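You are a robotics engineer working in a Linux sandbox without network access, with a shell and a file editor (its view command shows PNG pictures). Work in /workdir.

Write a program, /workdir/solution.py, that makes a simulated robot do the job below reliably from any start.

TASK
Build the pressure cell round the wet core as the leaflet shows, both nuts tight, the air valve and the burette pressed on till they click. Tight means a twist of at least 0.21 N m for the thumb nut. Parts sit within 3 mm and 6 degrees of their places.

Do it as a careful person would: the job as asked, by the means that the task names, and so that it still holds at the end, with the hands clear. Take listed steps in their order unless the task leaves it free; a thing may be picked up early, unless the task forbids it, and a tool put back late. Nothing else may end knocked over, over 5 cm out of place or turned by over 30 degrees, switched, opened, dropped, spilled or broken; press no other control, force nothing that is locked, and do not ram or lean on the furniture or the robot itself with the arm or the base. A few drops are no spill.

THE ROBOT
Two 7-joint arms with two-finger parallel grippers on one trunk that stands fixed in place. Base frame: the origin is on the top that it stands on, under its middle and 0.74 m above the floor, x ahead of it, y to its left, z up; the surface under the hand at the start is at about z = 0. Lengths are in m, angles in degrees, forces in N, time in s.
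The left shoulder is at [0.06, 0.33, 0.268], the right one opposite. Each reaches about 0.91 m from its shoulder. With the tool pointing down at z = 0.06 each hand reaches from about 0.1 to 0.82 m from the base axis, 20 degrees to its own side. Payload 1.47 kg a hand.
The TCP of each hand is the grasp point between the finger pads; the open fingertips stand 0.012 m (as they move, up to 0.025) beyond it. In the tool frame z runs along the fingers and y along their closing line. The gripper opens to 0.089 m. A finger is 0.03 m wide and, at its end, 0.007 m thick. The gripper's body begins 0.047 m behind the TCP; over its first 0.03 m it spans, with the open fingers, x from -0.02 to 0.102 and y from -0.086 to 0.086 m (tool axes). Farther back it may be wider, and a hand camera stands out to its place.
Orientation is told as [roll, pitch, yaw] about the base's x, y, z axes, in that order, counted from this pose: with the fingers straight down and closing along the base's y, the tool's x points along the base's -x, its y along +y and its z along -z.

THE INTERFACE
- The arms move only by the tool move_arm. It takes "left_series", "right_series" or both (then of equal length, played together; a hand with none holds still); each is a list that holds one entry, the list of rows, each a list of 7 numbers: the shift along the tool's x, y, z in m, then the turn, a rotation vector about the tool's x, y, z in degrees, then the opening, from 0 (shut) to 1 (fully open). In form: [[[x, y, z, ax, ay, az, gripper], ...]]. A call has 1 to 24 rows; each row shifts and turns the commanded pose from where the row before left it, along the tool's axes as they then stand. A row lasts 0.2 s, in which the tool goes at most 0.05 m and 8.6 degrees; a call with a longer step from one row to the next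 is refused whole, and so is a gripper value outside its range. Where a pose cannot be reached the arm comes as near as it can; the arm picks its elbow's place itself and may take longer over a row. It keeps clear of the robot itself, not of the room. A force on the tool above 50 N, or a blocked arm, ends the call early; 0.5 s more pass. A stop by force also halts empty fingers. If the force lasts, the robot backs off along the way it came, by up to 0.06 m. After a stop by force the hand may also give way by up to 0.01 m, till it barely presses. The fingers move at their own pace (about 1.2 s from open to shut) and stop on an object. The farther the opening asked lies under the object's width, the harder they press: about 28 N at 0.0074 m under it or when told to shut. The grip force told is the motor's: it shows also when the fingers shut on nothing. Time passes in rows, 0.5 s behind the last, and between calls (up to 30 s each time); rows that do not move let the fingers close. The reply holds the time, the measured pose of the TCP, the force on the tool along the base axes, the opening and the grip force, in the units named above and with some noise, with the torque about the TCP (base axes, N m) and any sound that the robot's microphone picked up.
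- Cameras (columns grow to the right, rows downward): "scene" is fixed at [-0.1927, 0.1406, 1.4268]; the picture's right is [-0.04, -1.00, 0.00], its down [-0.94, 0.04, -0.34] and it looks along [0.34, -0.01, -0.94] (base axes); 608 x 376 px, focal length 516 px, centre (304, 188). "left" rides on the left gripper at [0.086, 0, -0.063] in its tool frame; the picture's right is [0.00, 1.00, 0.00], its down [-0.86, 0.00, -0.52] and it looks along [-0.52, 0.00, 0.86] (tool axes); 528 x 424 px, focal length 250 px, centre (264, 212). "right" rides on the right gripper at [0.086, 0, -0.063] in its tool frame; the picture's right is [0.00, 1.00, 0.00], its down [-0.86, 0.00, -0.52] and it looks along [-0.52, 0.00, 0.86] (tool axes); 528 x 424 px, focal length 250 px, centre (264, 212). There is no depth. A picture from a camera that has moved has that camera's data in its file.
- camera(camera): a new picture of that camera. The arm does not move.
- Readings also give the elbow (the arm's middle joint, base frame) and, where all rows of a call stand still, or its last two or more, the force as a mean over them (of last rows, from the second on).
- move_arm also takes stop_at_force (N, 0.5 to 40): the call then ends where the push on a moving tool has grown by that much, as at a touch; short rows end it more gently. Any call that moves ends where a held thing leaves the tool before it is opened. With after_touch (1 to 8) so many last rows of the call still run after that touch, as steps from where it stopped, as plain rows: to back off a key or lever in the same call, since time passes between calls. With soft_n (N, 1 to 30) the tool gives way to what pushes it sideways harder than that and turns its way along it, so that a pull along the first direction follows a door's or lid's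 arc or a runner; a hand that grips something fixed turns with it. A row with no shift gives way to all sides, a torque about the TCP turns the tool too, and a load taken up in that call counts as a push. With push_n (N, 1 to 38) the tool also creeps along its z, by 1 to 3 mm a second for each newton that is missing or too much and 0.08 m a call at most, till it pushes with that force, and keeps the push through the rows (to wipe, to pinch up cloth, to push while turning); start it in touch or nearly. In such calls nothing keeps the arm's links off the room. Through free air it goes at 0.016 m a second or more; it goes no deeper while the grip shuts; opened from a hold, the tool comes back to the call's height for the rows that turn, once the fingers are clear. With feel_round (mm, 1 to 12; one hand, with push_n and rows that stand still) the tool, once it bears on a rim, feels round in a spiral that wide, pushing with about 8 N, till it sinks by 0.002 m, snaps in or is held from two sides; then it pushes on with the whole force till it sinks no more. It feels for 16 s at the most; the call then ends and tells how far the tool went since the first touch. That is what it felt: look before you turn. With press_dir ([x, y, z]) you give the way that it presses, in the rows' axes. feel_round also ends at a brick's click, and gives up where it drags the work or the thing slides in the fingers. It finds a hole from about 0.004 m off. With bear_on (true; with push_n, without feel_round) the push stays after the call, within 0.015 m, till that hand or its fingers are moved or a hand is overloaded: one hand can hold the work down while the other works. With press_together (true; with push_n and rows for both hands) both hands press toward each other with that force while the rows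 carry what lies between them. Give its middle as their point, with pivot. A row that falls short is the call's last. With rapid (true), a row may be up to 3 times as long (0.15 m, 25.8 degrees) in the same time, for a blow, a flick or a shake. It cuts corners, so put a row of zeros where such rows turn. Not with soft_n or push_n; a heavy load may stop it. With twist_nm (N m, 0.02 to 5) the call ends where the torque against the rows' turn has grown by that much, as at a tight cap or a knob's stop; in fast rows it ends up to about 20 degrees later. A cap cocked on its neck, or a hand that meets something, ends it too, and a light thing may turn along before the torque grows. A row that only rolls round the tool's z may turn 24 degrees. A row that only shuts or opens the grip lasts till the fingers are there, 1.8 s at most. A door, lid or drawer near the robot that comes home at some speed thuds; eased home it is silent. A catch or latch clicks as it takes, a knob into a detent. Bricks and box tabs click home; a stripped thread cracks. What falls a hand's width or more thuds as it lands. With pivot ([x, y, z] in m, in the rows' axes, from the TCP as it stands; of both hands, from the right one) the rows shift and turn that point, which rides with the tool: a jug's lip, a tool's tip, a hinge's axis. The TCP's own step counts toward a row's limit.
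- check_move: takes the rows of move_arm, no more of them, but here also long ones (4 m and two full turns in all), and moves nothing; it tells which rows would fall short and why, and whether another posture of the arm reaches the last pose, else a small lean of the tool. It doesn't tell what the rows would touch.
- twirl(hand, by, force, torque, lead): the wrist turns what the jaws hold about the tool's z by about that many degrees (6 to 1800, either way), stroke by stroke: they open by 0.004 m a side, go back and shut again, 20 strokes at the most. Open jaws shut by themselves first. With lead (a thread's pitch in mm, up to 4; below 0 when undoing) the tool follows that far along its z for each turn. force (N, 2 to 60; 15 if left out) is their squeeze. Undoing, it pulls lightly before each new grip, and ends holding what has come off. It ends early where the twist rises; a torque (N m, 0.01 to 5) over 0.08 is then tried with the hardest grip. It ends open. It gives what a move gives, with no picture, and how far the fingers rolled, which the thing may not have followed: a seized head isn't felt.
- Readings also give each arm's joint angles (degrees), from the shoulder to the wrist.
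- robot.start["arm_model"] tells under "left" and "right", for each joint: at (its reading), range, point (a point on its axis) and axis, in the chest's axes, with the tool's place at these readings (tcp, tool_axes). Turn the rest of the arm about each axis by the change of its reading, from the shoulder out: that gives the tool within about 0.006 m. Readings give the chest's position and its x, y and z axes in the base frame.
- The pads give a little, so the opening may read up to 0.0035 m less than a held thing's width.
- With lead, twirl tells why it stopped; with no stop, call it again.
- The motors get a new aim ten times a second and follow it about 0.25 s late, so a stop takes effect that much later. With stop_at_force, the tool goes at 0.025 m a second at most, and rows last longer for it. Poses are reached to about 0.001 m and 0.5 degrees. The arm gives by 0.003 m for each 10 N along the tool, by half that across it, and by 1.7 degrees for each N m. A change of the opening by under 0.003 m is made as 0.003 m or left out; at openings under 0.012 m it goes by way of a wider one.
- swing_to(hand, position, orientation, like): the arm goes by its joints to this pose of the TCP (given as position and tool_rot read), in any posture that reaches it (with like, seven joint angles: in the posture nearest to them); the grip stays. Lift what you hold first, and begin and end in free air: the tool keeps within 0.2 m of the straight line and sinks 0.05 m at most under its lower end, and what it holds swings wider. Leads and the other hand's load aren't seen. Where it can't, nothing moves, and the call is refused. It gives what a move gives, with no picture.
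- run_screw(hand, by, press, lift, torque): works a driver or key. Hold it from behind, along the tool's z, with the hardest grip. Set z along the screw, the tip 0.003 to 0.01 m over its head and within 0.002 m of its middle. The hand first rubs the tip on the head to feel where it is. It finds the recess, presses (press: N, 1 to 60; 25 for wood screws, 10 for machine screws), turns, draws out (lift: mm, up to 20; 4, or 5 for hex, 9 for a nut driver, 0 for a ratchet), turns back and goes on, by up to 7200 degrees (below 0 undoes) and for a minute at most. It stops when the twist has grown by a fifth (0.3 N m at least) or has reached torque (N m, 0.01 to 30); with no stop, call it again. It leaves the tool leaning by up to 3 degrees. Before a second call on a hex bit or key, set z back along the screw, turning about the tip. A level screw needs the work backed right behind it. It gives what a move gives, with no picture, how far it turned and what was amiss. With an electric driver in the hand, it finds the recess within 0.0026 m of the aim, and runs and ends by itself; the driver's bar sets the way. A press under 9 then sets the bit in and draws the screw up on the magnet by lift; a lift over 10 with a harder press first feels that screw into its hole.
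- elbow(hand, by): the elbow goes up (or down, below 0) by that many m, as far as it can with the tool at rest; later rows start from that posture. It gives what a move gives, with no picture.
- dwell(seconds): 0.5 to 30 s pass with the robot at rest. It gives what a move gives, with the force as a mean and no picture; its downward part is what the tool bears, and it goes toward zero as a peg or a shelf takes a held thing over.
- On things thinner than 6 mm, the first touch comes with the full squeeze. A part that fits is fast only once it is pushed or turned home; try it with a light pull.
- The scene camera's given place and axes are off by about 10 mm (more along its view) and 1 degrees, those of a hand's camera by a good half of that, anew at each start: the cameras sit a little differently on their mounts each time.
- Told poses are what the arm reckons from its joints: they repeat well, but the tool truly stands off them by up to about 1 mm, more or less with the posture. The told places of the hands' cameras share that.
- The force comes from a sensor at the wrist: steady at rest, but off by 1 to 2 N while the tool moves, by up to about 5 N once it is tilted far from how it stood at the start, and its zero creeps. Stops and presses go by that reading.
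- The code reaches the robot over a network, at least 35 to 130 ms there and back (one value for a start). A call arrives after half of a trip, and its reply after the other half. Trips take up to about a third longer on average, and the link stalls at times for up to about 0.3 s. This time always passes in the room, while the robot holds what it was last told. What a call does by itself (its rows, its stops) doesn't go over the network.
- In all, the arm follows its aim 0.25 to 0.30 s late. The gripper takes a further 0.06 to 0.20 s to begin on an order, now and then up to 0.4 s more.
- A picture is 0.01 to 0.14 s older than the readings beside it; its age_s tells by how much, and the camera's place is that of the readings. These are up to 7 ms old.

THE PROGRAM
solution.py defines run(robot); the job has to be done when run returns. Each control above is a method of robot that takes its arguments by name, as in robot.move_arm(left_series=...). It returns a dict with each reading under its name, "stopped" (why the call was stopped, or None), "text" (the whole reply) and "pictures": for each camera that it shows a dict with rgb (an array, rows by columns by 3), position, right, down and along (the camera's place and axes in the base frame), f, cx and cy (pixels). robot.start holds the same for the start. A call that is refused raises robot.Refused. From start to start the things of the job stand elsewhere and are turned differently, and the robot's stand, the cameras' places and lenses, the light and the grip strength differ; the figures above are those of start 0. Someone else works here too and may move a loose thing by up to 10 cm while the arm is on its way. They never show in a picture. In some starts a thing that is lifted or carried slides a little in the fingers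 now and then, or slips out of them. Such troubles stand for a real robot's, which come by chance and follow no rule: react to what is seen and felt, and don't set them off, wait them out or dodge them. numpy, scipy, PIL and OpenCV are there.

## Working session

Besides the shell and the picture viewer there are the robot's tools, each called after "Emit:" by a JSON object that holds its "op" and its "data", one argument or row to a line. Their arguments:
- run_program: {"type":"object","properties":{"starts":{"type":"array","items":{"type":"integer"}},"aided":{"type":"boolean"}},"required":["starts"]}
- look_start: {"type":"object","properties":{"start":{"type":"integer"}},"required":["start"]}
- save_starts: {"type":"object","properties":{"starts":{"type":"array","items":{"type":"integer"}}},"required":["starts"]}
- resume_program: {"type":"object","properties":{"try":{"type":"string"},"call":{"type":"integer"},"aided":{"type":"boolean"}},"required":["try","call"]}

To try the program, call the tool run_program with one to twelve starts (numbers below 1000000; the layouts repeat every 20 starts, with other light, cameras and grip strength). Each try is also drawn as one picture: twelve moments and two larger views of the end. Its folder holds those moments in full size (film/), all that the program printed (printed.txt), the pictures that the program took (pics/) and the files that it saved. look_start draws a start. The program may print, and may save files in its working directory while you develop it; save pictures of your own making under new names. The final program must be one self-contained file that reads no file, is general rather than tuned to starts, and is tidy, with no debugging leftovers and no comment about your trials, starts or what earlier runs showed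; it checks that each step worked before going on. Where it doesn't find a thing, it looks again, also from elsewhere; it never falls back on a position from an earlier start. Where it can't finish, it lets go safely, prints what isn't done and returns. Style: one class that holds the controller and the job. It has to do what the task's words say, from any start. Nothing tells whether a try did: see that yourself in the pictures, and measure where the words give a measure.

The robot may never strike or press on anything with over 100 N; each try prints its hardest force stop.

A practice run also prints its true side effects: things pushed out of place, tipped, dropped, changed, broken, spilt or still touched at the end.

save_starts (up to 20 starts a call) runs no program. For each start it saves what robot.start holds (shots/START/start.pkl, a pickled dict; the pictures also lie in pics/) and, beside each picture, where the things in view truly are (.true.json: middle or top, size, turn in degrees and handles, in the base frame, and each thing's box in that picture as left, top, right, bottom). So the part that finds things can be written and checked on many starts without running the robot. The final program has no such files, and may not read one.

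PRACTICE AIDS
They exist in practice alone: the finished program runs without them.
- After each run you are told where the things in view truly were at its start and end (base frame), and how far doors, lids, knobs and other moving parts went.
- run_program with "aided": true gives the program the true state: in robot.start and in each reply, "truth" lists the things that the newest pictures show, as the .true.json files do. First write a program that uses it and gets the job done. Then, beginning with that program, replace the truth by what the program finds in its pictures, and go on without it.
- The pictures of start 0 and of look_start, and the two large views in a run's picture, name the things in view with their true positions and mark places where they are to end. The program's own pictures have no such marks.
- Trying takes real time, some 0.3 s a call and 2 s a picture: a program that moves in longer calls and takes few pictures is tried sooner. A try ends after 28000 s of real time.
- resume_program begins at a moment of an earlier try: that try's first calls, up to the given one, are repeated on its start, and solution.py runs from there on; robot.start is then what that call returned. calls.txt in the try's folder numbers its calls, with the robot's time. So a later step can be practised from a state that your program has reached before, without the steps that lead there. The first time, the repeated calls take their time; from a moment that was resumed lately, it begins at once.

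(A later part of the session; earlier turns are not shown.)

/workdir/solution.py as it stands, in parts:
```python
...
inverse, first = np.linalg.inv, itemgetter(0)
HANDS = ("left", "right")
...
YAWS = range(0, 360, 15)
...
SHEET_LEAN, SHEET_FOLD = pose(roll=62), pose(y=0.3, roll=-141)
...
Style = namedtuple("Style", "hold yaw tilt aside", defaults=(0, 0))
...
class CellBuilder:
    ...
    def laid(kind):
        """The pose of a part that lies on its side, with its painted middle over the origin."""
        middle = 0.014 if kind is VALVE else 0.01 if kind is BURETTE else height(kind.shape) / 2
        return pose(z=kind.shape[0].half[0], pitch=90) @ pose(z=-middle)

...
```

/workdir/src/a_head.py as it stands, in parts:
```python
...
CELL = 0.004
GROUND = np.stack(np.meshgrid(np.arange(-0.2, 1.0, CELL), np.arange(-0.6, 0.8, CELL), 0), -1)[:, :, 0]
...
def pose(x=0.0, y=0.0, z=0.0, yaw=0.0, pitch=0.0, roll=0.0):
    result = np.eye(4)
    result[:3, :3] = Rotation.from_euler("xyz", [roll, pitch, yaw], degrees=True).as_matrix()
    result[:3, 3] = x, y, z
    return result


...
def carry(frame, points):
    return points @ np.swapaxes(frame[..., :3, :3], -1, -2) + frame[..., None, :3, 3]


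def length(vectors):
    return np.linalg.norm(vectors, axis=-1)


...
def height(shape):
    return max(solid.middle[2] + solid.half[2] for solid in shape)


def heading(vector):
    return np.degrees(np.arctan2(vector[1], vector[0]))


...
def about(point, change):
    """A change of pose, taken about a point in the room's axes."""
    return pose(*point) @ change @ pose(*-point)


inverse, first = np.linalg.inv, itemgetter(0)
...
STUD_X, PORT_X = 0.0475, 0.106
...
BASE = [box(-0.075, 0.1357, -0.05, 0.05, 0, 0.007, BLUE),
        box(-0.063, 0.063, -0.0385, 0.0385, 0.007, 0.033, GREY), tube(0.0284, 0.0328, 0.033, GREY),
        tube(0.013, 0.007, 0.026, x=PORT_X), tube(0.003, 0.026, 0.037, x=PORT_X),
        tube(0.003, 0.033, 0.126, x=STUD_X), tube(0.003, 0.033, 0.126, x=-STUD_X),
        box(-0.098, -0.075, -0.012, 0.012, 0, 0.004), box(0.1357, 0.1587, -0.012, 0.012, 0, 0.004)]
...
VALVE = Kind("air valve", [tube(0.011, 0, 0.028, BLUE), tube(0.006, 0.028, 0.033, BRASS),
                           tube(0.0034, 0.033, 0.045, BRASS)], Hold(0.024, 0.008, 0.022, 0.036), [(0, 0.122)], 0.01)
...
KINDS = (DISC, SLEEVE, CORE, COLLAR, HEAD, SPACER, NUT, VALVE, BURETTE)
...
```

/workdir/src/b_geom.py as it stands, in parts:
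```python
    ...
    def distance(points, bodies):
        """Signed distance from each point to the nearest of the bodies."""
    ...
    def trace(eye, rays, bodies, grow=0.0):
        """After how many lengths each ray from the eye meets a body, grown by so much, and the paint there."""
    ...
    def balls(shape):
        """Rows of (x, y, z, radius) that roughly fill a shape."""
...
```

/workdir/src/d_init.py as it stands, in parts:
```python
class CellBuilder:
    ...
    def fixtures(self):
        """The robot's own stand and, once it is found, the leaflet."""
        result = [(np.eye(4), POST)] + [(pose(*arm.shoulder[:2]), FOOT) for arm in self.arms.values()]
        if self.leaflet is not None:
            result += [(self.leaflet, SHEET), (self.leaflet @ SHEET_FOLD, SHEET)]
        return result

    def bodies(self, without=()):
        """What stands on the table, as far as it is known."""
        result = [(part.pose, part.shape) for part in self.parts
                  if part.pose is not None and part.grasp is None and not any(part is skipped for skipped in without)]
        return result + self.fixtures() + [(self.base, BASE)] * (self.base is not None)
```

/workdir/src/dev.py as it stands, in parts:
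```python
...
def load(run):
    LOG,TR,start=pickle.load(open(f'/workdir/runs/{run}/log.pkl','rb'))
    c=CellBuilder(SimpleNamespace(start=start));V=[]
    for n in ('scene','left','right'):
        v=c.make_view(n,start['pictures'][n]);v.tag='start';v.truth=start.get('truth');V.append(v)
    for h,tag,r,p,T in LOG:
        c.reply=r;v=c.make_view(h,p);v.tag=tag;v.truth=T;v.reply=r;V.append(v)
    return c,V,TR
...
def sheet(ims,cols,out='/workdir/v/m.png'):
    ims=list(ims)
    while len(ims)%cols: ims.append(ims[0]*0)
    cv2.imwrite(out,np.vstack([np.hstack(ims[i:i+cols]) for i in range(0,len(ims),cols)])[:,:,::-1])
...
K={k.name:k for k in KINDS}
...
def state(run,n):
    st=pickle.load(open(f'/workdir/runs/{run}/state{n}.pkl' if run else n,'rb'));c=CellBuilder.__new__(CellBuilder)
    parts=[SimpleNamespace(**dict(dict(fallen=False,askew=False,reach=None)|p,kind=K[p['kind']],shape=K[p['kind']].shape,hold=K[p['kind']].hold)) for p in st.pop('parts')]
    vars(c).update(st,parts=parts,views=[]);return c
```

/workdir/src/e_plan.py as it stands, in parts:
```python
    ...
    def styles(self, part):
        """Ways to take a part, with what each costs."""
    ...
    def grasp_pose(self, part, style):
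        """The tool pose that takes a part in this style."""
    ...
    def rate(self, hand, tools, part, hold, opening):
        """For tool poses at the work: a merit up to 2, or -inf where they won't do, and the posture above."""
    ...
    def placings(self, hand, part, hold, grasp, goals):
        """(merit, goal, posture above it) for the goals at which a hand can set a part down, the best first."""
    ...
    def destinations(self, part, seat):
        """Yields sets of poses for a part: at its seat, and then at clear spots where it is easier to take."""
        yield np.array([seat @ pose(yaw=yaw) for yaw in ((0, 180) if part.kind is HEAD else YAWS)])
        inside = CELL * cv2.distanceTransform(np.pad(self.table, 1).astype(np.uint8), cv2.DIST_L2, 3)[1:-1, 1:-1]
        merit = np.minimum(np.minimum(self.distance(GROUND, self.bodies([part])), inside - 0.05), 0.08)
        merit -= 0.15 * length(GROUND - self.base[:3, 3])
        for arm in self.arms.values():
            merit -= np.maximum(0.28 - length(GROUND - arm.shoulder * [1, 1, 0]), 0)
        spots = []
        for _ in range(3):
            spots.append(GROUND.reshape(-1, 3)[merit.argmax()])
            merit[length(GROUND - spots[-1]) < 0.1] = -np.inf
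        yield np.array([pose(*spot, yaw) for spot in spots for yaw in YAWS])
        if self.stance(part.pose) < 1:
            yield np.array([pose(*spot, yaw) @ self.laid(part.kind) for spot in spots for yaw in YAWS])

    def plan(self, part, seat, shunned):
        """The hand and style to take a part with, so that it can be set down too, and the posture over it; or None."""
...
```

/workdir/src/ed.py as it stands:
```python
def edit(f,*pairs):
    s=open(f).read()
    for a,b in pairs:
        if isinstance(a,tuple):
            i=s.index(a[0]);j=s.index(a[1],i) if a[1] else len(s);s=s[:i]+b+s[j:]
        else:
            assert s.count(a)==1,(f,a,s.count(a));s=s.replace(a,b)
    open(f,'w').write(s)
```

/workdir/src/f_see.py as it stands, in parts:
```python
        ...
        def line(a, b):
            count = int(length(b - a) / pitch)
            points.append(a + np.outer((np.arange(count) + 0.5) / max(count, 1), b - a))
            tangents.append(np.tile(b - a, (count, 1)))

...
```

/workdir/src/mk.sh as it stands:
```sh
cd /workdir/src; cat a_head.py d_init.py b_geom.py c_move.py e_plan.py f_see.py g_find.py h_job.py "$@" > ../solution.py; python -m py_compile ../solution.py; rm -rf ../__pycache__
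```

View /workdir/runs/031_start179/film.png

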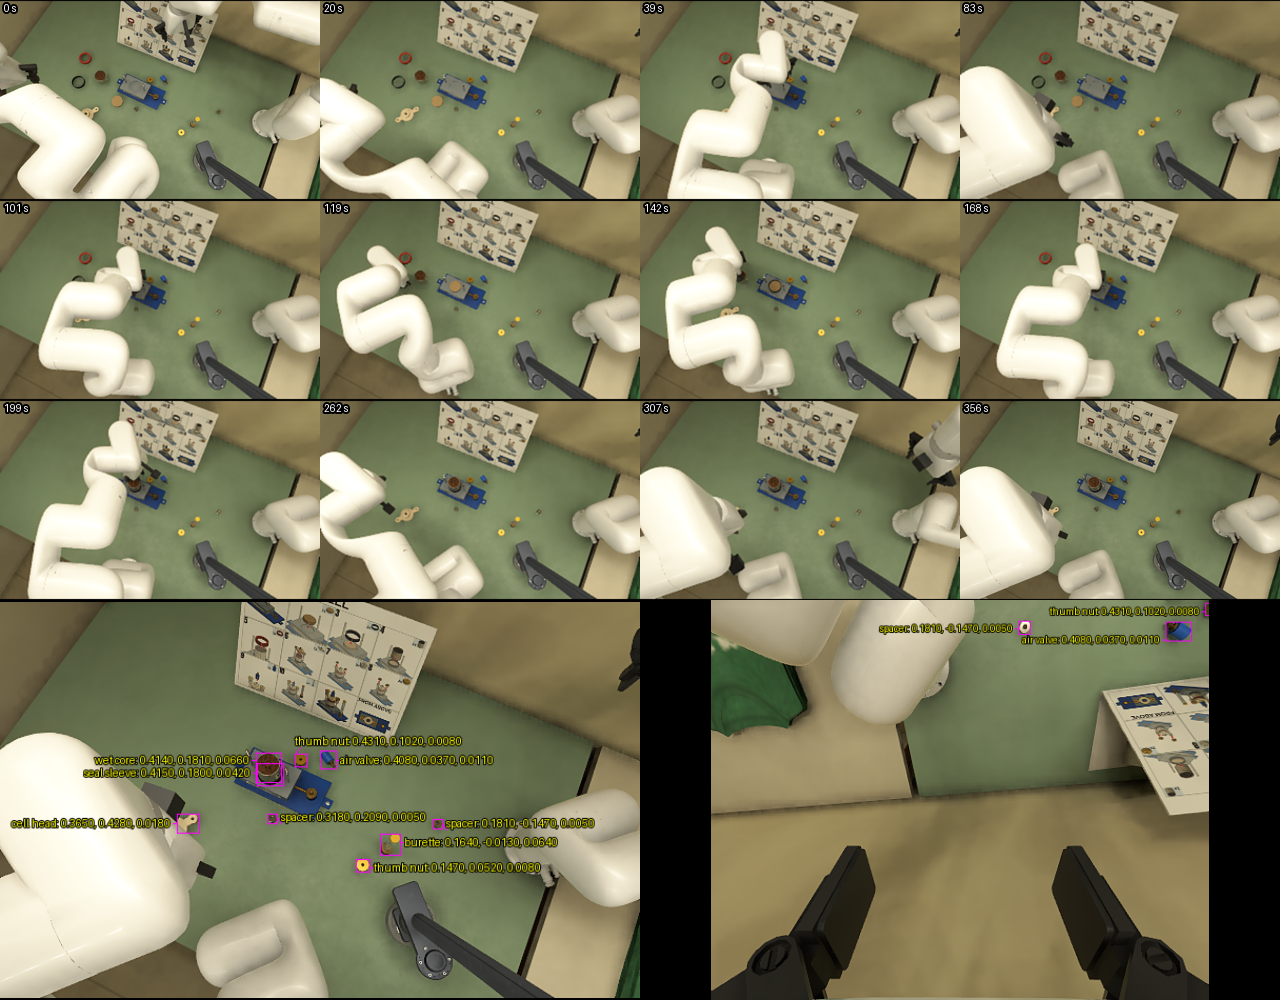

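```bash
cd /workdir/runs/031_start179; ls pics | grep png | tr '\n' ' '; sed -n '100,171p' calls.txt | awk '{printf "%s:%s:%s ",$1,$2,$4}'; cd ..; grep -c twirl 031_start192/calls.txt 031_start198/calls.txt 031_start194/calls.txt
```

```text
000_left.png 000_right.png 000_scene.png 004_right.png 006_right.png 011_left.png 013_left.png 017_left.png 020_left.png 022_left.png 025_left.png 027_left.png 030_left.png 032_left.png 036_right.png 039_right.png 041_right.png 043_right.png 046_right.png 048_right.png 053_left.png 057_left.png 059_left.png 063_left.png 067_left.png 070_left.png 078_left.png 082_left.png 085_left.png 087_left.png 091_left.png 095_left.png 098_left.png 106_left.png 109_left.png 113_left.png 115_left.png 118_left.png 123_left.png 125_left.png 139_left.png 142_left.png 146_left.png 148_left.png 151_left.png 158_left.png 161_left.png 163_left.png 167_right.png 169_right.png 174_left.png 176_left.png 180_left.png 182_left.png 185_left.png 189_right.png 192_right.png 198_left.png 203_right.png 100:150.7:move_arm 101:153.2:swing_to 102:153.3:check_move 103:153.4:camera 104:156.1:move_arm 105:156.2:camera 106:157.4:move_arm 107:158.5:move_arm 108:159.5:move_arm 109:161.5:move_arm 110:162.3:move_arm 111:163.3:move_arm 112:164.4:move_arm 113:165.4:move_arm 114:168.1:move_arm 115:169.2:move_arm 116:170.6:move_arm 117:170.7:camera 118:173.5:swing_to 119:175.8:move_arm 120:175.8:camera 121:176.1:check_move 122:177.9:move_arm 123:178.0:camera 124:181.4:move_arm 125:181.4:camera 126:182.4:move_arm 127:184.3:move_arm 128:184.4:camera 129:186.2:move_arm 130:188.0:swing_to 131:189.7:move_arm 132:190.7:move_arm 133:194.3:swing_to 134:194.4:camera 135:198.6:swing_to 136:198.7:camera 137:205.7:swing_to 138:205.8:camera 139:209.8:swing_to 140:212.3:swing_to 141:212.4:camera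 142:217.9:swing_to 143:218.0:camera 144:222.9:swing_to 145:224.6:swing_to 146:226.8:swing_to 147:226.9:camera 148:232.3:swing_to 149:232.3:camera 150:237.3:swing_to 151:239.0:swing_to 152:239.1:camera 153:247.8:swing_to 154:247.8:camera 155:261.9:swing_to 156:262.0:camera 157:276.2:swing_to 158:277.7:swing_to 159:277.8:camera 160:291.4:swing_to 161:291.5:camera 162:307.3:swing_to 163:309.1:swing_to 164:312.9:swing_to 165:316.7:swing_to 166:316.8:camera 167:331.9:swing_to 168:333.5:swing_to 169:339.3:swing_to 170:339.4:camera 171:356.0:swing_to 031_start192/calls.txt:10
031_start198/calls.txt:10
031_start194/calls.txt:10
```

```bash
cd /workdir/runs/031_start179/pics; python - <<'E'
import cv2,numpy as np
N='148_left 151_left 158_left 161_left 163_left 167_right 174_left 176_left 198_left'.split()
N='142_left 146_left 148_left 151_left 158_left 161_left 163_left 174_left 198_left'.split()
I=[cv2.putText(cv2.resize(cv2.imread(n+'.png'),(440,353)),n,(4,16),0,0.6,(0,255,255),2) for n in N]
cv2.imwrite('/workdir/v/m.png',np.vstack([np.hstack(I[i:i+3]) for i in (0,3,6)]))
E
```

```text
(no output)
```

View /workdir/v/m.png

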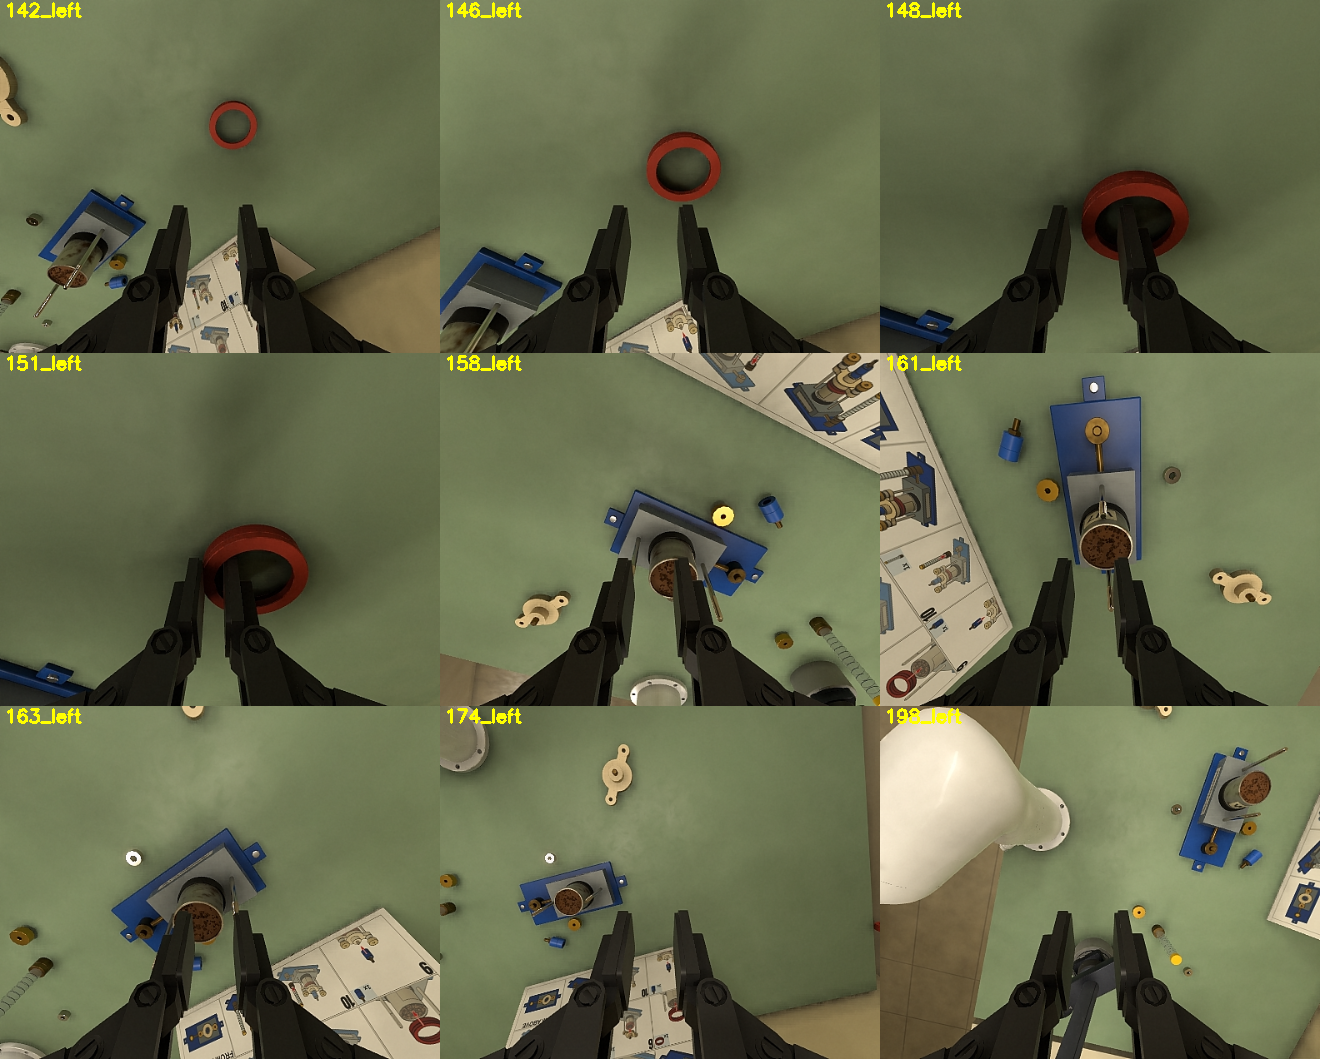

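```bash
cd /workdir/runs/031_start179/pics; python - <<'E'
import cv2,numpy as np,json
N='167_right 169_right 174_left 176_left 180_left 182_left 185_left 189_right 203_right'.split()
for n in N: print(n,json.load(open(n+'.json'))['position'])
I=[cv2.putText(cv2.resize(cv2.imread(n+'.png'),(440,353)),n,(4,16),0,0.6,(0,255,255),2) for n in N]
cv2.imwrite('/workdir/v/m.png',np.vstack([np.hstack(I[i:i+3]) for i in (0,3,6)]))
E
```

```text
167_right [0.3842, -0.0116, 0.4548]
169_right [0.2262, -0.1587, 0.4542]
174_left [0.4999, 0.3608, 0.4591]
176_left [0.325, 0.5645, 0.4593]
180_left [0.2821, 0.2, 0.46]
182_left [0.5371, 0.2285, 0.4256]
185_left [0.2928, 0.3964, 0.3609]
189_right [0.3157, -0.297, 0.4547]
203_right [0.3511, 0.1008, 0.4537]
```

View /workdir/v/m.png

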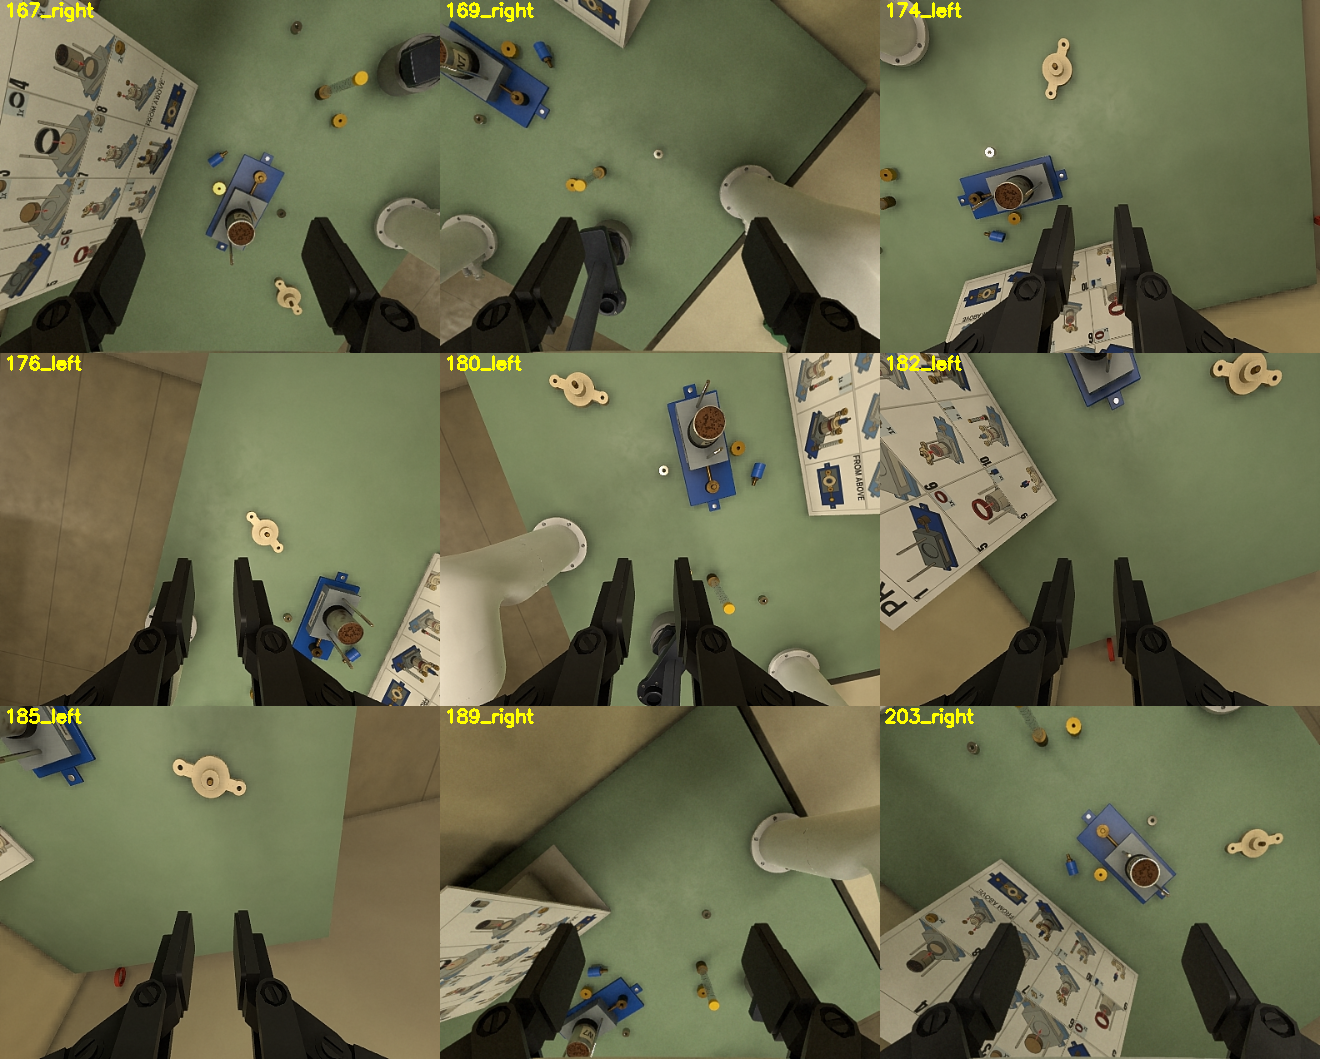

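```bash
cd /workdir/runs; for d in 01[5-9]_* 02[0-6]_*; do [ -f $d/trace.txt ] && grep -H -i "thud\|left the\|slipped\|no longer" $d/trace.txt | sed 's/trace.txt: *//; s/F \[.*M \[[^]]*\]//' | cut -c1-230; done; ls -d 01[5-9]_* 02[0-6]_* | wc -l; for d in 03[01]_*; do echo -n "$(echo $d | cut -c10-):$(grep -c camera $d/calls.txt) "; done
```

```text
022_start82/#52 swing_to  [0.4146, 0.1807, 0.2014] [0.3, -0.1, 90.1] w 0.0251  {'stopped': 'stopped (right hand): the held thing left the', 'heard': 'thud', 'stopped (right hand)': 'the held thing left the tool; the commanded p'}
022_start83/#78 swing_to  [0.4324, 0.2197, 0.2101] [-0.3, 0.7, -142.0] w 0.0  {'stopped': 'stopped (left hand): the held thing left the ', 'heard': 'thud', 'stopped (left hand)': 'the held thing left the tool; the commanded p'}
022_start83/#175 swing_to  [0.4925, 0.1953, 0.237] [0.8, 0.2, -158.9] w 0.0429  {'stopped': 'stopped (left hand): the held thing left the ', 'heard': 'thud', 'stopped (left hand)': 'the held thing left the tool; the commanded p'}
022_start84/#51 move_arm {} [0.5154, 0.1348, 0.2015] [0.0, -0.1, 90.0] w 0.0289  {'stopped': 'stopped in row 5 (right hand): the held thing', 'heard': 'thud'}
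022_start84/#93 swing_to  [0.5527, 0.2671, 0.2354] [0.4, -0.4, -91.7] w 0.0  {'stopped': 'stopped (left hand): the held thing left the ', 'heard': 'thud', 'stopped (left hand)': 'the held thing left the tool; the commanded p'}
024_start108/#51 move_arm {} [0.4538, 0.0979, 0.2015] [-0.1, 0.1, 120.2] w 0.0316  {'stopped': 'stopped in row 5 (right hand): the held thing', 'heard': 'thud'}
024_start117/#276 swing_to  [0.317, -0.0136, 0.264] [-2.1, -22.8, 173.1] w 0.0  {'stopped': 'stopped (left hand): the held thing left the ', 'heard': 'thud', 'stopped (left hand)': 'the held thing left the tool; the commanded p'}
024_start82/#145 move_arm {} [0.7348, 0.2268, 0.2042] [0.0, -0.2, -105.0] w 0.0228  {'heard': 'thud'}
024_start82/#382 move_arm {} [0.5761, 0.2115, 0.1982] [0.1, 40.0, 103.8] w 0.0  {'stopped': 'stopped in row 5 (left hand): the held thing ', 'heard': 'thud'}
024_start83/#78 swing_to  [0.4236, 0.2163, 0.209] [-0.1, 0.9, -144.2] w 0.0  {'stopped': 'stopped (left hand): the held thing left the ', 'stopped (left hand)': 'the held thing left the tool; the commanded p'}
024_start83/#295 swing_to  [0.3788, 0.0738, 0.2169] [0.0, -0.3, 178.5] w 0.0  {'stopped': 'stopped (right hand): the held thing left the', 'heard': 'thud', 'stopped (right hand)': 'the held thing left the tool; the commanded p'}
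024_start83/#341 swing_to  [0.2004, 0.1089, 0.2401] [-0.2, -0.5, -118.7] w 0.0  {'stopped': 'stopped (right hand): the held thing left the', 'heard': 'thud', 'stopped (right hand)': 'the held thing left the tool; the commanded p'}
024_start84/#95 swing_to  [0.6236, 0.3276, 0.2464] [0.9, -0.5, -107.0] w 0.0  {'stopped': 'stopped (left hand): the held thing left the ', 'heard': 'thud', 'stopped (left hand)': 'the held thing left the tool; the commanded p'}
75
160:109 161:102 162:102 163:111 164:105 165:118 166:105 167:106 168:115 169:102 170:102 171:120 172:104 173:143 174:121 175:102 176:117 177:111 178:133 179:56 185:102 192:113 194:114 198:117 
```

```bash
cd /workdir/src; cat t14.py; cat fake.py; python - <<'E'
from dev import *
import glob
rows=[]
for n in list(range(40,50))+list(range(51,60)):
    c=state(None,f'room{n}.pkl');G=[]
    P=[p for p in c.parts if p.pose is not None]
    for p in P:
        B=c.balls(p.shape);pts=carry(p.pose,B[:,:3])
        G.append([(c.distance(pts,bs)-B[:,3]).min() for bs in ([(q.pose,q.shape) for q in P if q is not p],[(c.base,BASE)],c.fixtures()[:1],c.fixtures()[1:3],c.fixtures()[3:])])
    print(n,len(P),(np.min(G,0)*1000).round(),c.base[:2,3].round(2),round(heading(c.base[:,0])))
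E
```

```text
from dev import *
for s in sys.argv[1:]:
    c=state(None,f'/workdir/src/room{s}.pkl');out=[]
    for k in KINDS:
        for p,(x,z) in zip([p for p in c.parts if p.kind is k],k.seats):
            seat=c.base@pose(x,0,z);p.shape=k.shape
            for n in range(4):
                r=c.plan(p,seat,set())
                if r is None: out.append('NONE '+k.name);break
                h,st,q=r;T=c.grasp_pose(p,st)
                for j,goals in enumerate(c.destinations(p,seat)):
                    pl=c.placings(h,p,st.hold,inverse(T)@p.pose,goals)
                    if pl: break
                m=c.rate(h,[T],p,st.hold,st.hold.wide)[0][0]
                if j or m<1.15 or pl[0][0]<1.15: out.append('%s %s%d %.2f>%d %.2f'%(k.name.split()[-1][:3],h[0],st.tilt,m,j,pl[0][0]))
                p.pose=pl[0][1]
                if j==0: break
            p.pose=seat;p.seated=True
    print(s,' | '.join(out))
import pickle,time,numpy as np,sys
class Fake:
    class Refused(Exception): pass
    def __init__(s,start,pics,G):
        s.start=start;s.st=dict(start);s.pics=pics;s.G=G;s.c=G['CellBuilder'](s)
    def set(s,h,q):
        T=s.c.chain(h,q[None])[0][0];s.st=dict(s.st)
        s.st[h+'_position']=T[:3,3];s.st[h+'_tool_rot']=s.G['Rotation'].from_matrix((T@s.G['DOWN'])[:3,:3]).as_euler('xyz',degrees=True);s.st[h+'_joint angles']=q;s.st['stopped']=None;s.c.reply=s.st
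    def swing_to(s,hand,position,orientation,like):
        s.set(hand,np.array(like));s.st['clock']+=2.5;return s.st
    def move_arm(s,**k):
        for h in ('left','right'):
            if h+'_series' in k:
                T=s.c.tool(h)
                for r in k[h+'_series'][0]: T=T@s.G['nudge'](np.r_[r[:3],np.radians(r[3:6])])
                q=s.c.postures(h,[T],s.c.joints(h)[None])[0]
                if np.isnan(q).any(): print('FAKE short');q=s.c.joints(h)
                s.set(h,q);s.st[h+'_gripper_width']=r[6]*0.0889
        return s.st
    def check_move(s,**k): return {'text':'every row is in reach'}
    def camera(s,camera): return {'pictures':{camera:s.pics.pop(0) if s.pics else s.start['pictures'][camera]},'truth':s.start['truth']}
if __name__=='__main__':
    G={};exec(open('/workdir/solution.py').read(),G)
    LOG,TR,start=pickle.load(open(sys.argv[1]+'/log.pkl','rb'));start['truth']=TR
    G['run'](Fake(start,[l[3] for l in LOG],G))
40 11 [ 51.  25. 120.  42.  47.] [0.41 0.18] -135
41 11 [ 26.  11. 102. 116.  85.] [0.41 0.18] -135
42 11 [ 58.  22. 120.  76.  76.] [0.41 0.18] -135
43 11 [ 46.   7.  69. 120.  73.] [0.41 0.18] -135
44 11 [ 51.  16.  60. 112.  51.] [0.41 0.18] -135
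45 11 [48. 31. 64. 45. 87.] [0.34 0.11] -135
46 11 [ 28.  10. 150. 101.  39.] [0.41 0.18] -135
47 11 [ 40.  16.  97. 150.  40.] [0.41 0.18] -135
48 11 [35.  2. 58. 72. 55.] [0.34 0.11] -135
49 11 [ 39.   5. 124. 129.  49.] [0.41 0.18] -135
51 11 [ 39.   7.  97. 135.  48.] [0.41 0.18] -135
52 11 [ 26.   4. 153. 165.  37.] [0.41 0.18] -135
53 11 [ 62.   9.  61. 115.  46.] [0.41 0.18] -135
54 11 [33.  9. 47. 42. 25.] [0.22 0.07] -90
55 11 [ 16.   0. 105. 182.  28.] [0.41 0.18] -135
56 11 [24.  1. 30. 13. 46.] [0.21 0.12] -90
57 11 [38.  2. 19. 38. 47.] [0.27 0.11] -135
58 11 [36.  4. 18. 72. 73.] [0.34 0.18] -135
59 11 [ 34.   7.  93. 143.  81.] [0.41 0.18] -135
```

```bash
cd /workdir/src; cat > t41.py <<'E'
from dev import *
ROOMS=[54,56,57,58,48,45,55,52,49,43,54,56,57,58,41,46,51,59,53,44]
def make(seed):
    rng=np.random.default_rng(seed);n=ROOMS[seed%20];c=state(None,f'/workdir/src/room{n}.pkl')
    inside=CELL*cv2.distanceTransform(np.pad(c.table,1).astype(np.uint8),cv2.DIST_L2,3)[1:-1,1:-1]
    for p in c.parts: p.shape=p.kind.shape
    for i in rng.permutation(len(c.parts)):
        p=c.parts[i];B=c.balls(p.shape)
        for _ in range(200):
            r,a=0.09*rng.random()**0.5,rng.random()*2*np.pi;m=carry(p.pose,np.array([[0,0,height(p.shape)/2]]))[0]*[1,1,0]
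            F=pose(r*np.cos(a),r*np.sin(a))@about(m,pose(yaw=rng.random()*360))@p.pose;pts=carry(F,B[:,:3])
            g=[(c.distance(pts,bs)-B[:,3]).min() for bs in ([(q.pose,q.shape) for q in c.parts if q is not p],[(c.base,BASE)],c.fixtures()[:1],c.fixtures()[1:3],c.fixtures()[3:])]
            ij=np.round((F[:2,3]-[-0.2,-0.6])/CELL).astype(int)
            if (np.array(g)>[0.014,0.001,0.016,0.012,0.022]).all() and inside[ij[1],ij[0]]>0.06 and min(length(F[:2,3]-a.shoulder[:2]) for a in c.arms.values())<0.74: p.pose=F;break
    return n,c
def test(seed):
    n,c=make(seed);out=[];t=time.time()
    for k in KINDS:
        for p,(x,z) in zip([p for p in c.parts if p.kind is k],k.seats):
            seat=c.base@pose(x,0,z)
            for _ in range(4):
                r=c.plan(p,seat,set())
                if r is None: out.append('NONE %s %s'%(k.name,p.pose[:2,3].round(3)));break
                h,st,q=r;T=c.grasp_pose(p,st)
                for j,goals in enumerate(c.destinations(p,seat)):
                    pl=c.placings(h,p,st.hold,inverse(T)@p.pose,goals)
                    if pl: break
                if j: out.append('%s>%d'%(k.name.split()[-1][:3],j))
                p.pose=pl[0][1]
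                if j==0: break
            else: out.append('LOOP '+k.name)
            p.pose=seat;p.seated=True
    print(seed,n,'%.0fs'%(time.time()-t),' | '.join(out),flush=True)
if __name__=='__main__':
    for s in range(int(sys.argv[1]),int(sys.argv[2])): test(s)
E
export OMP_NUM_THREADS=1 OPENBLAS_NUM_THREADS=1; (timeout 560 python t41.py 0 60 > o1.txt 2>&1 &) ; timeout 560 python t41.py 60 120 > o2.txt 2>&1; sleep 5; cat o1.txt o2.txt | wc -l; cat o1.txt o2.txt | grep "NONE\|LOOP\|Error"; cat o1.txt o2.txt | grep -c ">"
```

```text
120
50 54 9s sle>1 | col>1 | NONE thumb nut [ 0.437 -0.173] | val>2
62 57 7s dis>1 | NONE spacer [ 0.387 -0.251]
83 58 11s val>2 | val>2 | val>2 | val>2 | LOOP air valve
102 57 7s NONE spacer [ 0.354 -0.198]
112 57 6s col>1 | NONE spacer [ 0.369 -0.194]
56
```

```bash
cd /workdir/src; cat > t42.py <<'E'
from t41 import *
ims=[]
for seed in (50,62,102,112,83):
    n,c=make(seed);sc=600
    im=np.full((500,440,3),255,np.uint8)
    px=lambda p:(int((0.4-p[1])*sc*0.9)-40,int((0.75-p[0])*sc))
    for g in GROUND[c.table][::3]: cv2.circle(im,px(g),2,(220,240,220),-1)
    for F,sh in c.bodies():
        for s in sh:
            pts=carry(F,s.middle+s.half*np.array(list(product((-1,1),repeat=3))))
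            cv2.polylines(im,[cv2.convexHull(np.array([px(p) for p in pts]))],True,(0,0,0),1)
    for p in c.parts: cv2.putText(im,p.kind.name.split()[-1][:3],px(p.pose[:,3]),0,0.4,(255,0,0),1)
    for nrm,o in c.walls:
        t=np.array([-nrm[1],nrm[0]]);cv2.line(im,px(nrm*o-2*t),px(nrm*o+2*t),(0,0,255),1)
    ims.append(im)
sheet(ims,3)
E
python t42.py
```

```text
(no output)
```

View /workdir/v/m.png

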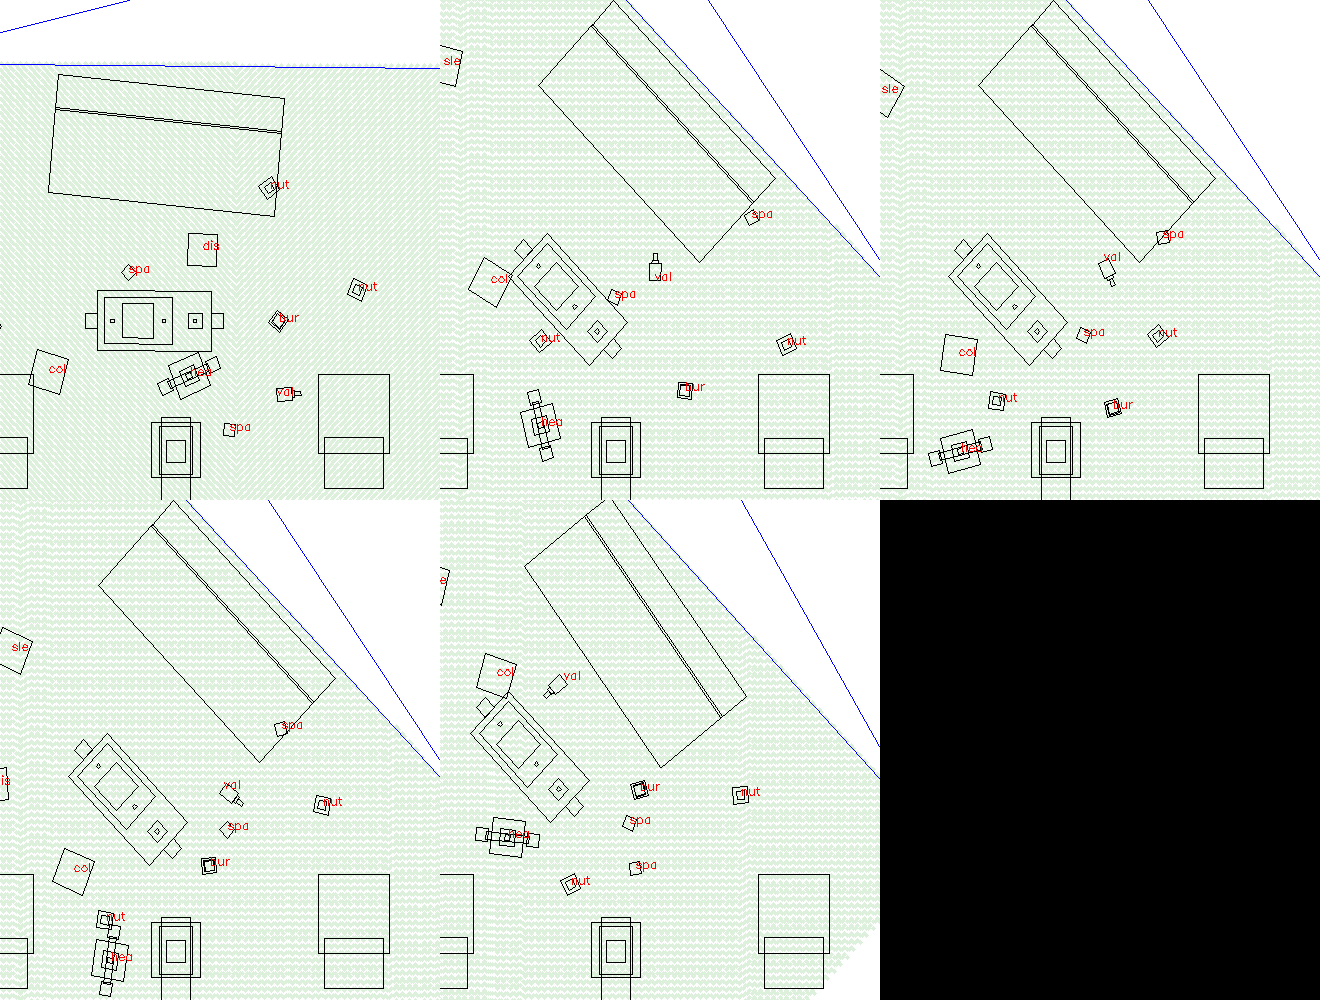

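```bash
cd /workdir/src; cat > t43.py <<'E'
from t41 import *
n,c=make(int(sys.argv[1]))
for k in KINDS[:-2]:
    for p,(x,z) in zip([p for p in c.parts if p.kind is k],k.seats): p.pose=c.base@pose(x,0,z);p.seated=True
p=[p for p in c.parts if p.kind is VALVE][0];seat=c.base@pose(0,0,0.122)
for _ in range(6):
    h,st,q=c.plan(p,seat,set());T=c.grasp_pose(p,st)
    for j,goals in enumerate(c.destinations(p,seat)):
        pl=c.placings(h,p,st.hold,inverse(T)@p.pose,goals)
        if pl: break
    print(p.pose[:3,3].round(3),round(heading(p.pose[:,2])),h,st.hold.width,st.hold.pinch,st[1:],'->',j,len(pl),pl[0][1][:3,3].round(3),round(heading(pl[0][1][:,2])))
    p.pose=pl[0][1]
    if j==0: break
E
python t43.py 83; grep -h "val>" o1.txt o2.txt | grep -o "val.*" | sort | uniq -c
```

```text
[0.452 0.098 0.011] 131 right 0.022 0.024 (180, 25, 0) -> 2 30 [0.496 0.179 0.011] -30
[0.496 0.179 0.011] -30 right 0.022 0.024 (180, 25, 0) -> 2 30 [0.496 0.179 0.011] -30
[0.496 0.179 0.011] -30 right 0.022 0.024 (180, 25, 0) -> 2 30 [0.496 0.179 0.011] -30
[0.496 0.179 0.011] -30 right 0.022 0.024 (180, 25, 0) -> 2 30 [0.496 0.179 0.011] -30
[0.496 0.179 0.011] -30 right 0.022 0.024 (180, 25, 0) -> 2 30 [0.496 0.179 0.011] -30
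[0.496 0.179 0.011] -30 right 0.022 0.024 (180, 25, 0) -> 2 30 [0.496 0.179 0.011] -30
      1 val>1
     30 val>2
      1 val>2 | val>2 | val>2 | val>2 | LOOP air valve
```

```bash
cd /workdir/src; cp e_plan.py old/e_plan_031.py; cp ../solution.py old/solution_031.py; python - <<'E'
from ed import edit
edit('e_plan.py',('''            yield np.array([pose(*spot, yaw) @ self.laid(part.kind) for spot in spots for yaw in YAWS])
''','''            goals = np.array([pose(*spot, yaw) @ self.laid(part.kind) for spot in spots for yaw in YAWS])
            style = Style(part.kind.hold._replace(low=0.002), 0, 40)
            tools = [self.grasp_pose(SimpleNamespace(pose=goal, shape=part.shape), style) for goal in goals]
            yield goals[np.max([self.rate(hand, tools, part, style.hold, style.hold.wide)[0] for hand in HANDS], 0) > 0]
            yield goals
'''),('''"""Yields sets of poses for a part: at its seat, and then at clear spots where it is easier to take."""''',
'''"""Yields sets of poses for a part, the better sets first.

        They are at its seat, upright at clear spots, lying there so that it can be stood up next, and lying anyhow.
        """'''))
edit('t41.py',("            if (np.array(g)>","            lf=(inverse(c.leaflet@inverse(SHEET_LEAN))@F)[:3,3]\n            if abs(lf[0])<0.24 and lf[1]>-0.02: continue\n            if (np.array(g)>"),
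("            for _ in range(4):\n","            for _ in range(4*(ONLY in ('',k.name))):\n"),("            else: out.append('LOOP '+k.name)","            else: out+=['LOOP '+k.name]*(ONLY in ('',k.name))"),("def make(","ONLY=os.environ.get('ONLY','')\ndef make("))
E
python t43.py 83; export OMP_NUM_THREADS=1 OPENBLAS_NUM_THREADS=1 ONLY="air valve"; (timeout 540 python t41.py 0 150 > o1.txt 2>&1 &) ; timeout 540 python t41.py 150 300 > o2.txt 2>&1; sleep 15; cat o1.txt o2.txt | wc -l; cat o1.txt o2.txt | grep "NONE\|LOOP\|Error"; grep -h "val>" o1.txt o2.txt | grep -o "val.*" | sort | uniq -c
```

```text
[0.452 0.098 0.011] 131 right 0.022 0.024 (180, 25, 0) -> 2 25 [0.494 0.172 0.011] 0
[0.494 0.172 0.011] 0 left 0.022 0.024 (0, 40, 0) -> 0 9 [0.343 0.181 0.122] 0
300
      2 val>1
     75 val>2
```

```bash
cd /workdir/src; sed -i 's/\[0.014,0.001,0.016,0.012,0.022\]/[0.005,0.001,0.012,0.010,0.015]/; s/r,a=0.09\*/r,a=0.12*/' t41.py; export OMP_NUM_THREADS=1 OPENBLAS_NUM_THREADS=1; (timeout 560 python t41.py 300 400 > o1.txt 2>&1 &) ; timeout 560 python t41.py 400 500 > o2.txt 2>&1; sleep 5; cat o1.txt o2.txt | wc -l; cat o1.txt o2.txt | grep "NONE\|LOOP\|Error"; cat o1.txt o2.txt | grep -o "[a-z]*>[0-9]" | sort | uniq -c
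```

```text
113
312 57 8s NONE thumb nut [ 0.141 -0.288]
313 58 9s NONE spacer [0.003 0.072]
323 58 8s NONE spacer [-0.005 -0.068]
424 48 9s NONE spacer [0.073 0.013]
     31 col>1
     13 dis>1
      4 sle>1
      1 val>1
     24 val>2
```

```bash
cd /workdir/src; cat > t44.py <<'E'
from t41 import *
for seed,name,xy in ((312,'thumb nut',(0.141,-0.288)),(313,'spacer',(0.003,0.072)),(323,'spacer',(-0.005,-0.068)),(424,'spacer',(0.073,0.013))):
    n,c=make(seed);p=min(c.parts,key=lambda p:length(p.pose[:2,3]-xy));seat=c.base@pose(STUD_X,0,0.108)
    print(seed,[(q.kind.name,q.pose[:2,3].round(3)) for q in c.parts if q is not p and length(q.pose[:2,3]-xy)<0.16 and KINDS.index(q.kind)>=KINDS.index(p.kind)])
    c.parts=[p];r=c.plan(p,seat,set());print('  alone:',r and (r[0],r[1][1:]))
E
python t44.py
```

```text
312 []
  alone: None
313 [('thumb nut', array([0.077, 0.093]))]
  alone: None
323 []
  alone: None
424 []
  alone: None
```

```bash
cd /workdir/src; cat > t45.py <<'E'
from dev import *
c=state(None,'/workdir/src/room48.pkl');kind=K[sys.argv[1]]
p=[q for q in c.parts if q.kind is kind][0];c.parts=[p];p.shape=kind.shape;x,z=kind.seats[0];seat=c.base@pose(x,0,z)
YS=np.arange(0.46,-0.47,-0.02)
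for x in np.arange(0.22,-0.01,-0.02):
    row=''
    for y in YS:
        p.pose=pose(x,y);B=c.balls(p.shape);g=(c.distance(carry(p.pose,B[:,:3]),c.fixtures())-B[:,3]).min()
        if g<0.012: row+='#';continue
        if g>0.075: row+=' ';continue
        costs=c.styles(p);ok=0
        for hand,hold in product(HANDS,{s.hold for s in costs}):
            S=[s for s in costs if s.hold==hold];ok+=(c.rate(hand,[c.grasp_pose(p,s) for s in S],p,hold,hold.wide)[0]>0).sum()
        row+='X' if not ok else 'o' if ok<4 else '.'
    print('%.2f'%x,row,flush=True)
E
export OMP_NUM_THREADS=1 OPENBLAS_NUM_THREADS=1; (timeout 560 python t45.py spacer > o1.txt 2>&1 &) ; timeout 560 python t45.py burette > o2.txt 2>&1; sleep 25; cat o1.txt o2.txt
```

```text
0.22                                                
0.20     ......                           ......    
0.18   ..........                       ..........  
0.16  ............                     ............ 
0.14  ...X####X...                     ....####.... 
0.12 ...X######X...       .....       ....######o...
0.10 ..o########o..     .........     ...########...
0.08 ..X########X..    ...........    ...########...
0.06 ..X########X...   ....###....   ....########...
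0.04 ..X########X..   ....#####....   ...########...
0.02 ...########o..   ...#######...   ...########...
0.00 ...########...   ...#######...   ...########...
0.22                                                
0.20     ......                           ......    
0.18   ..........                       ..........  
0.16  ............                     ............ 
0.14 .....####.....                   .....####.....
0.12 ...########...      .......      ...########...
0.10 ...########...     .........     ...########...
0.08 ...########....   ...........   ....########...
0.06 ..##########...  ....#####....  ...##########..
0.04 ...########....  ...#######...  ....########...
0.02 ...########...   ...#######...   ...########...
0.00 ...########...   ...#######...   ...########...
```

```bash
cd /workdir/runs; python - <<'E'
import glob,re
out=[]
for d in sorted(glob.glob('02[2-6]_*')):
    L=[float(l.split('(')[1].split(',')[0]) for l in open(d+'/trace.txt') if l.strip().startswith('< twirl')]
    if L: out.append('%d/%d:%d'%(sum(L[::2]),sum(L[1::2]),len(L)//2))
print(' '.join(out))
E
```

```text
2563/2401:5 2381/2353:4 2414/2342:4 2437/2214:5 2413/2341:4 2266/2157:4 2276/2206:4 2424/2361:4 2444/2604:5 2226/2185:4 2381/2315:4 2420/2335:4 2433/2397:4 2311/2184:4 2423/2383:4 2406/2361:4 2400/2408:4 2400/2381:4 2223/2219:4 2423/2389:4 2430/2396:4 2423/2361:4 2302/2140:4 2414/2371:4 2477/2441:5 2423/2341:4 2381/2341:4 2420/2350:4 2392/2330:4 2413/2341:4 2413/2351:4 2423/2358:4 2396/2329:4 2381/2381:4
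```

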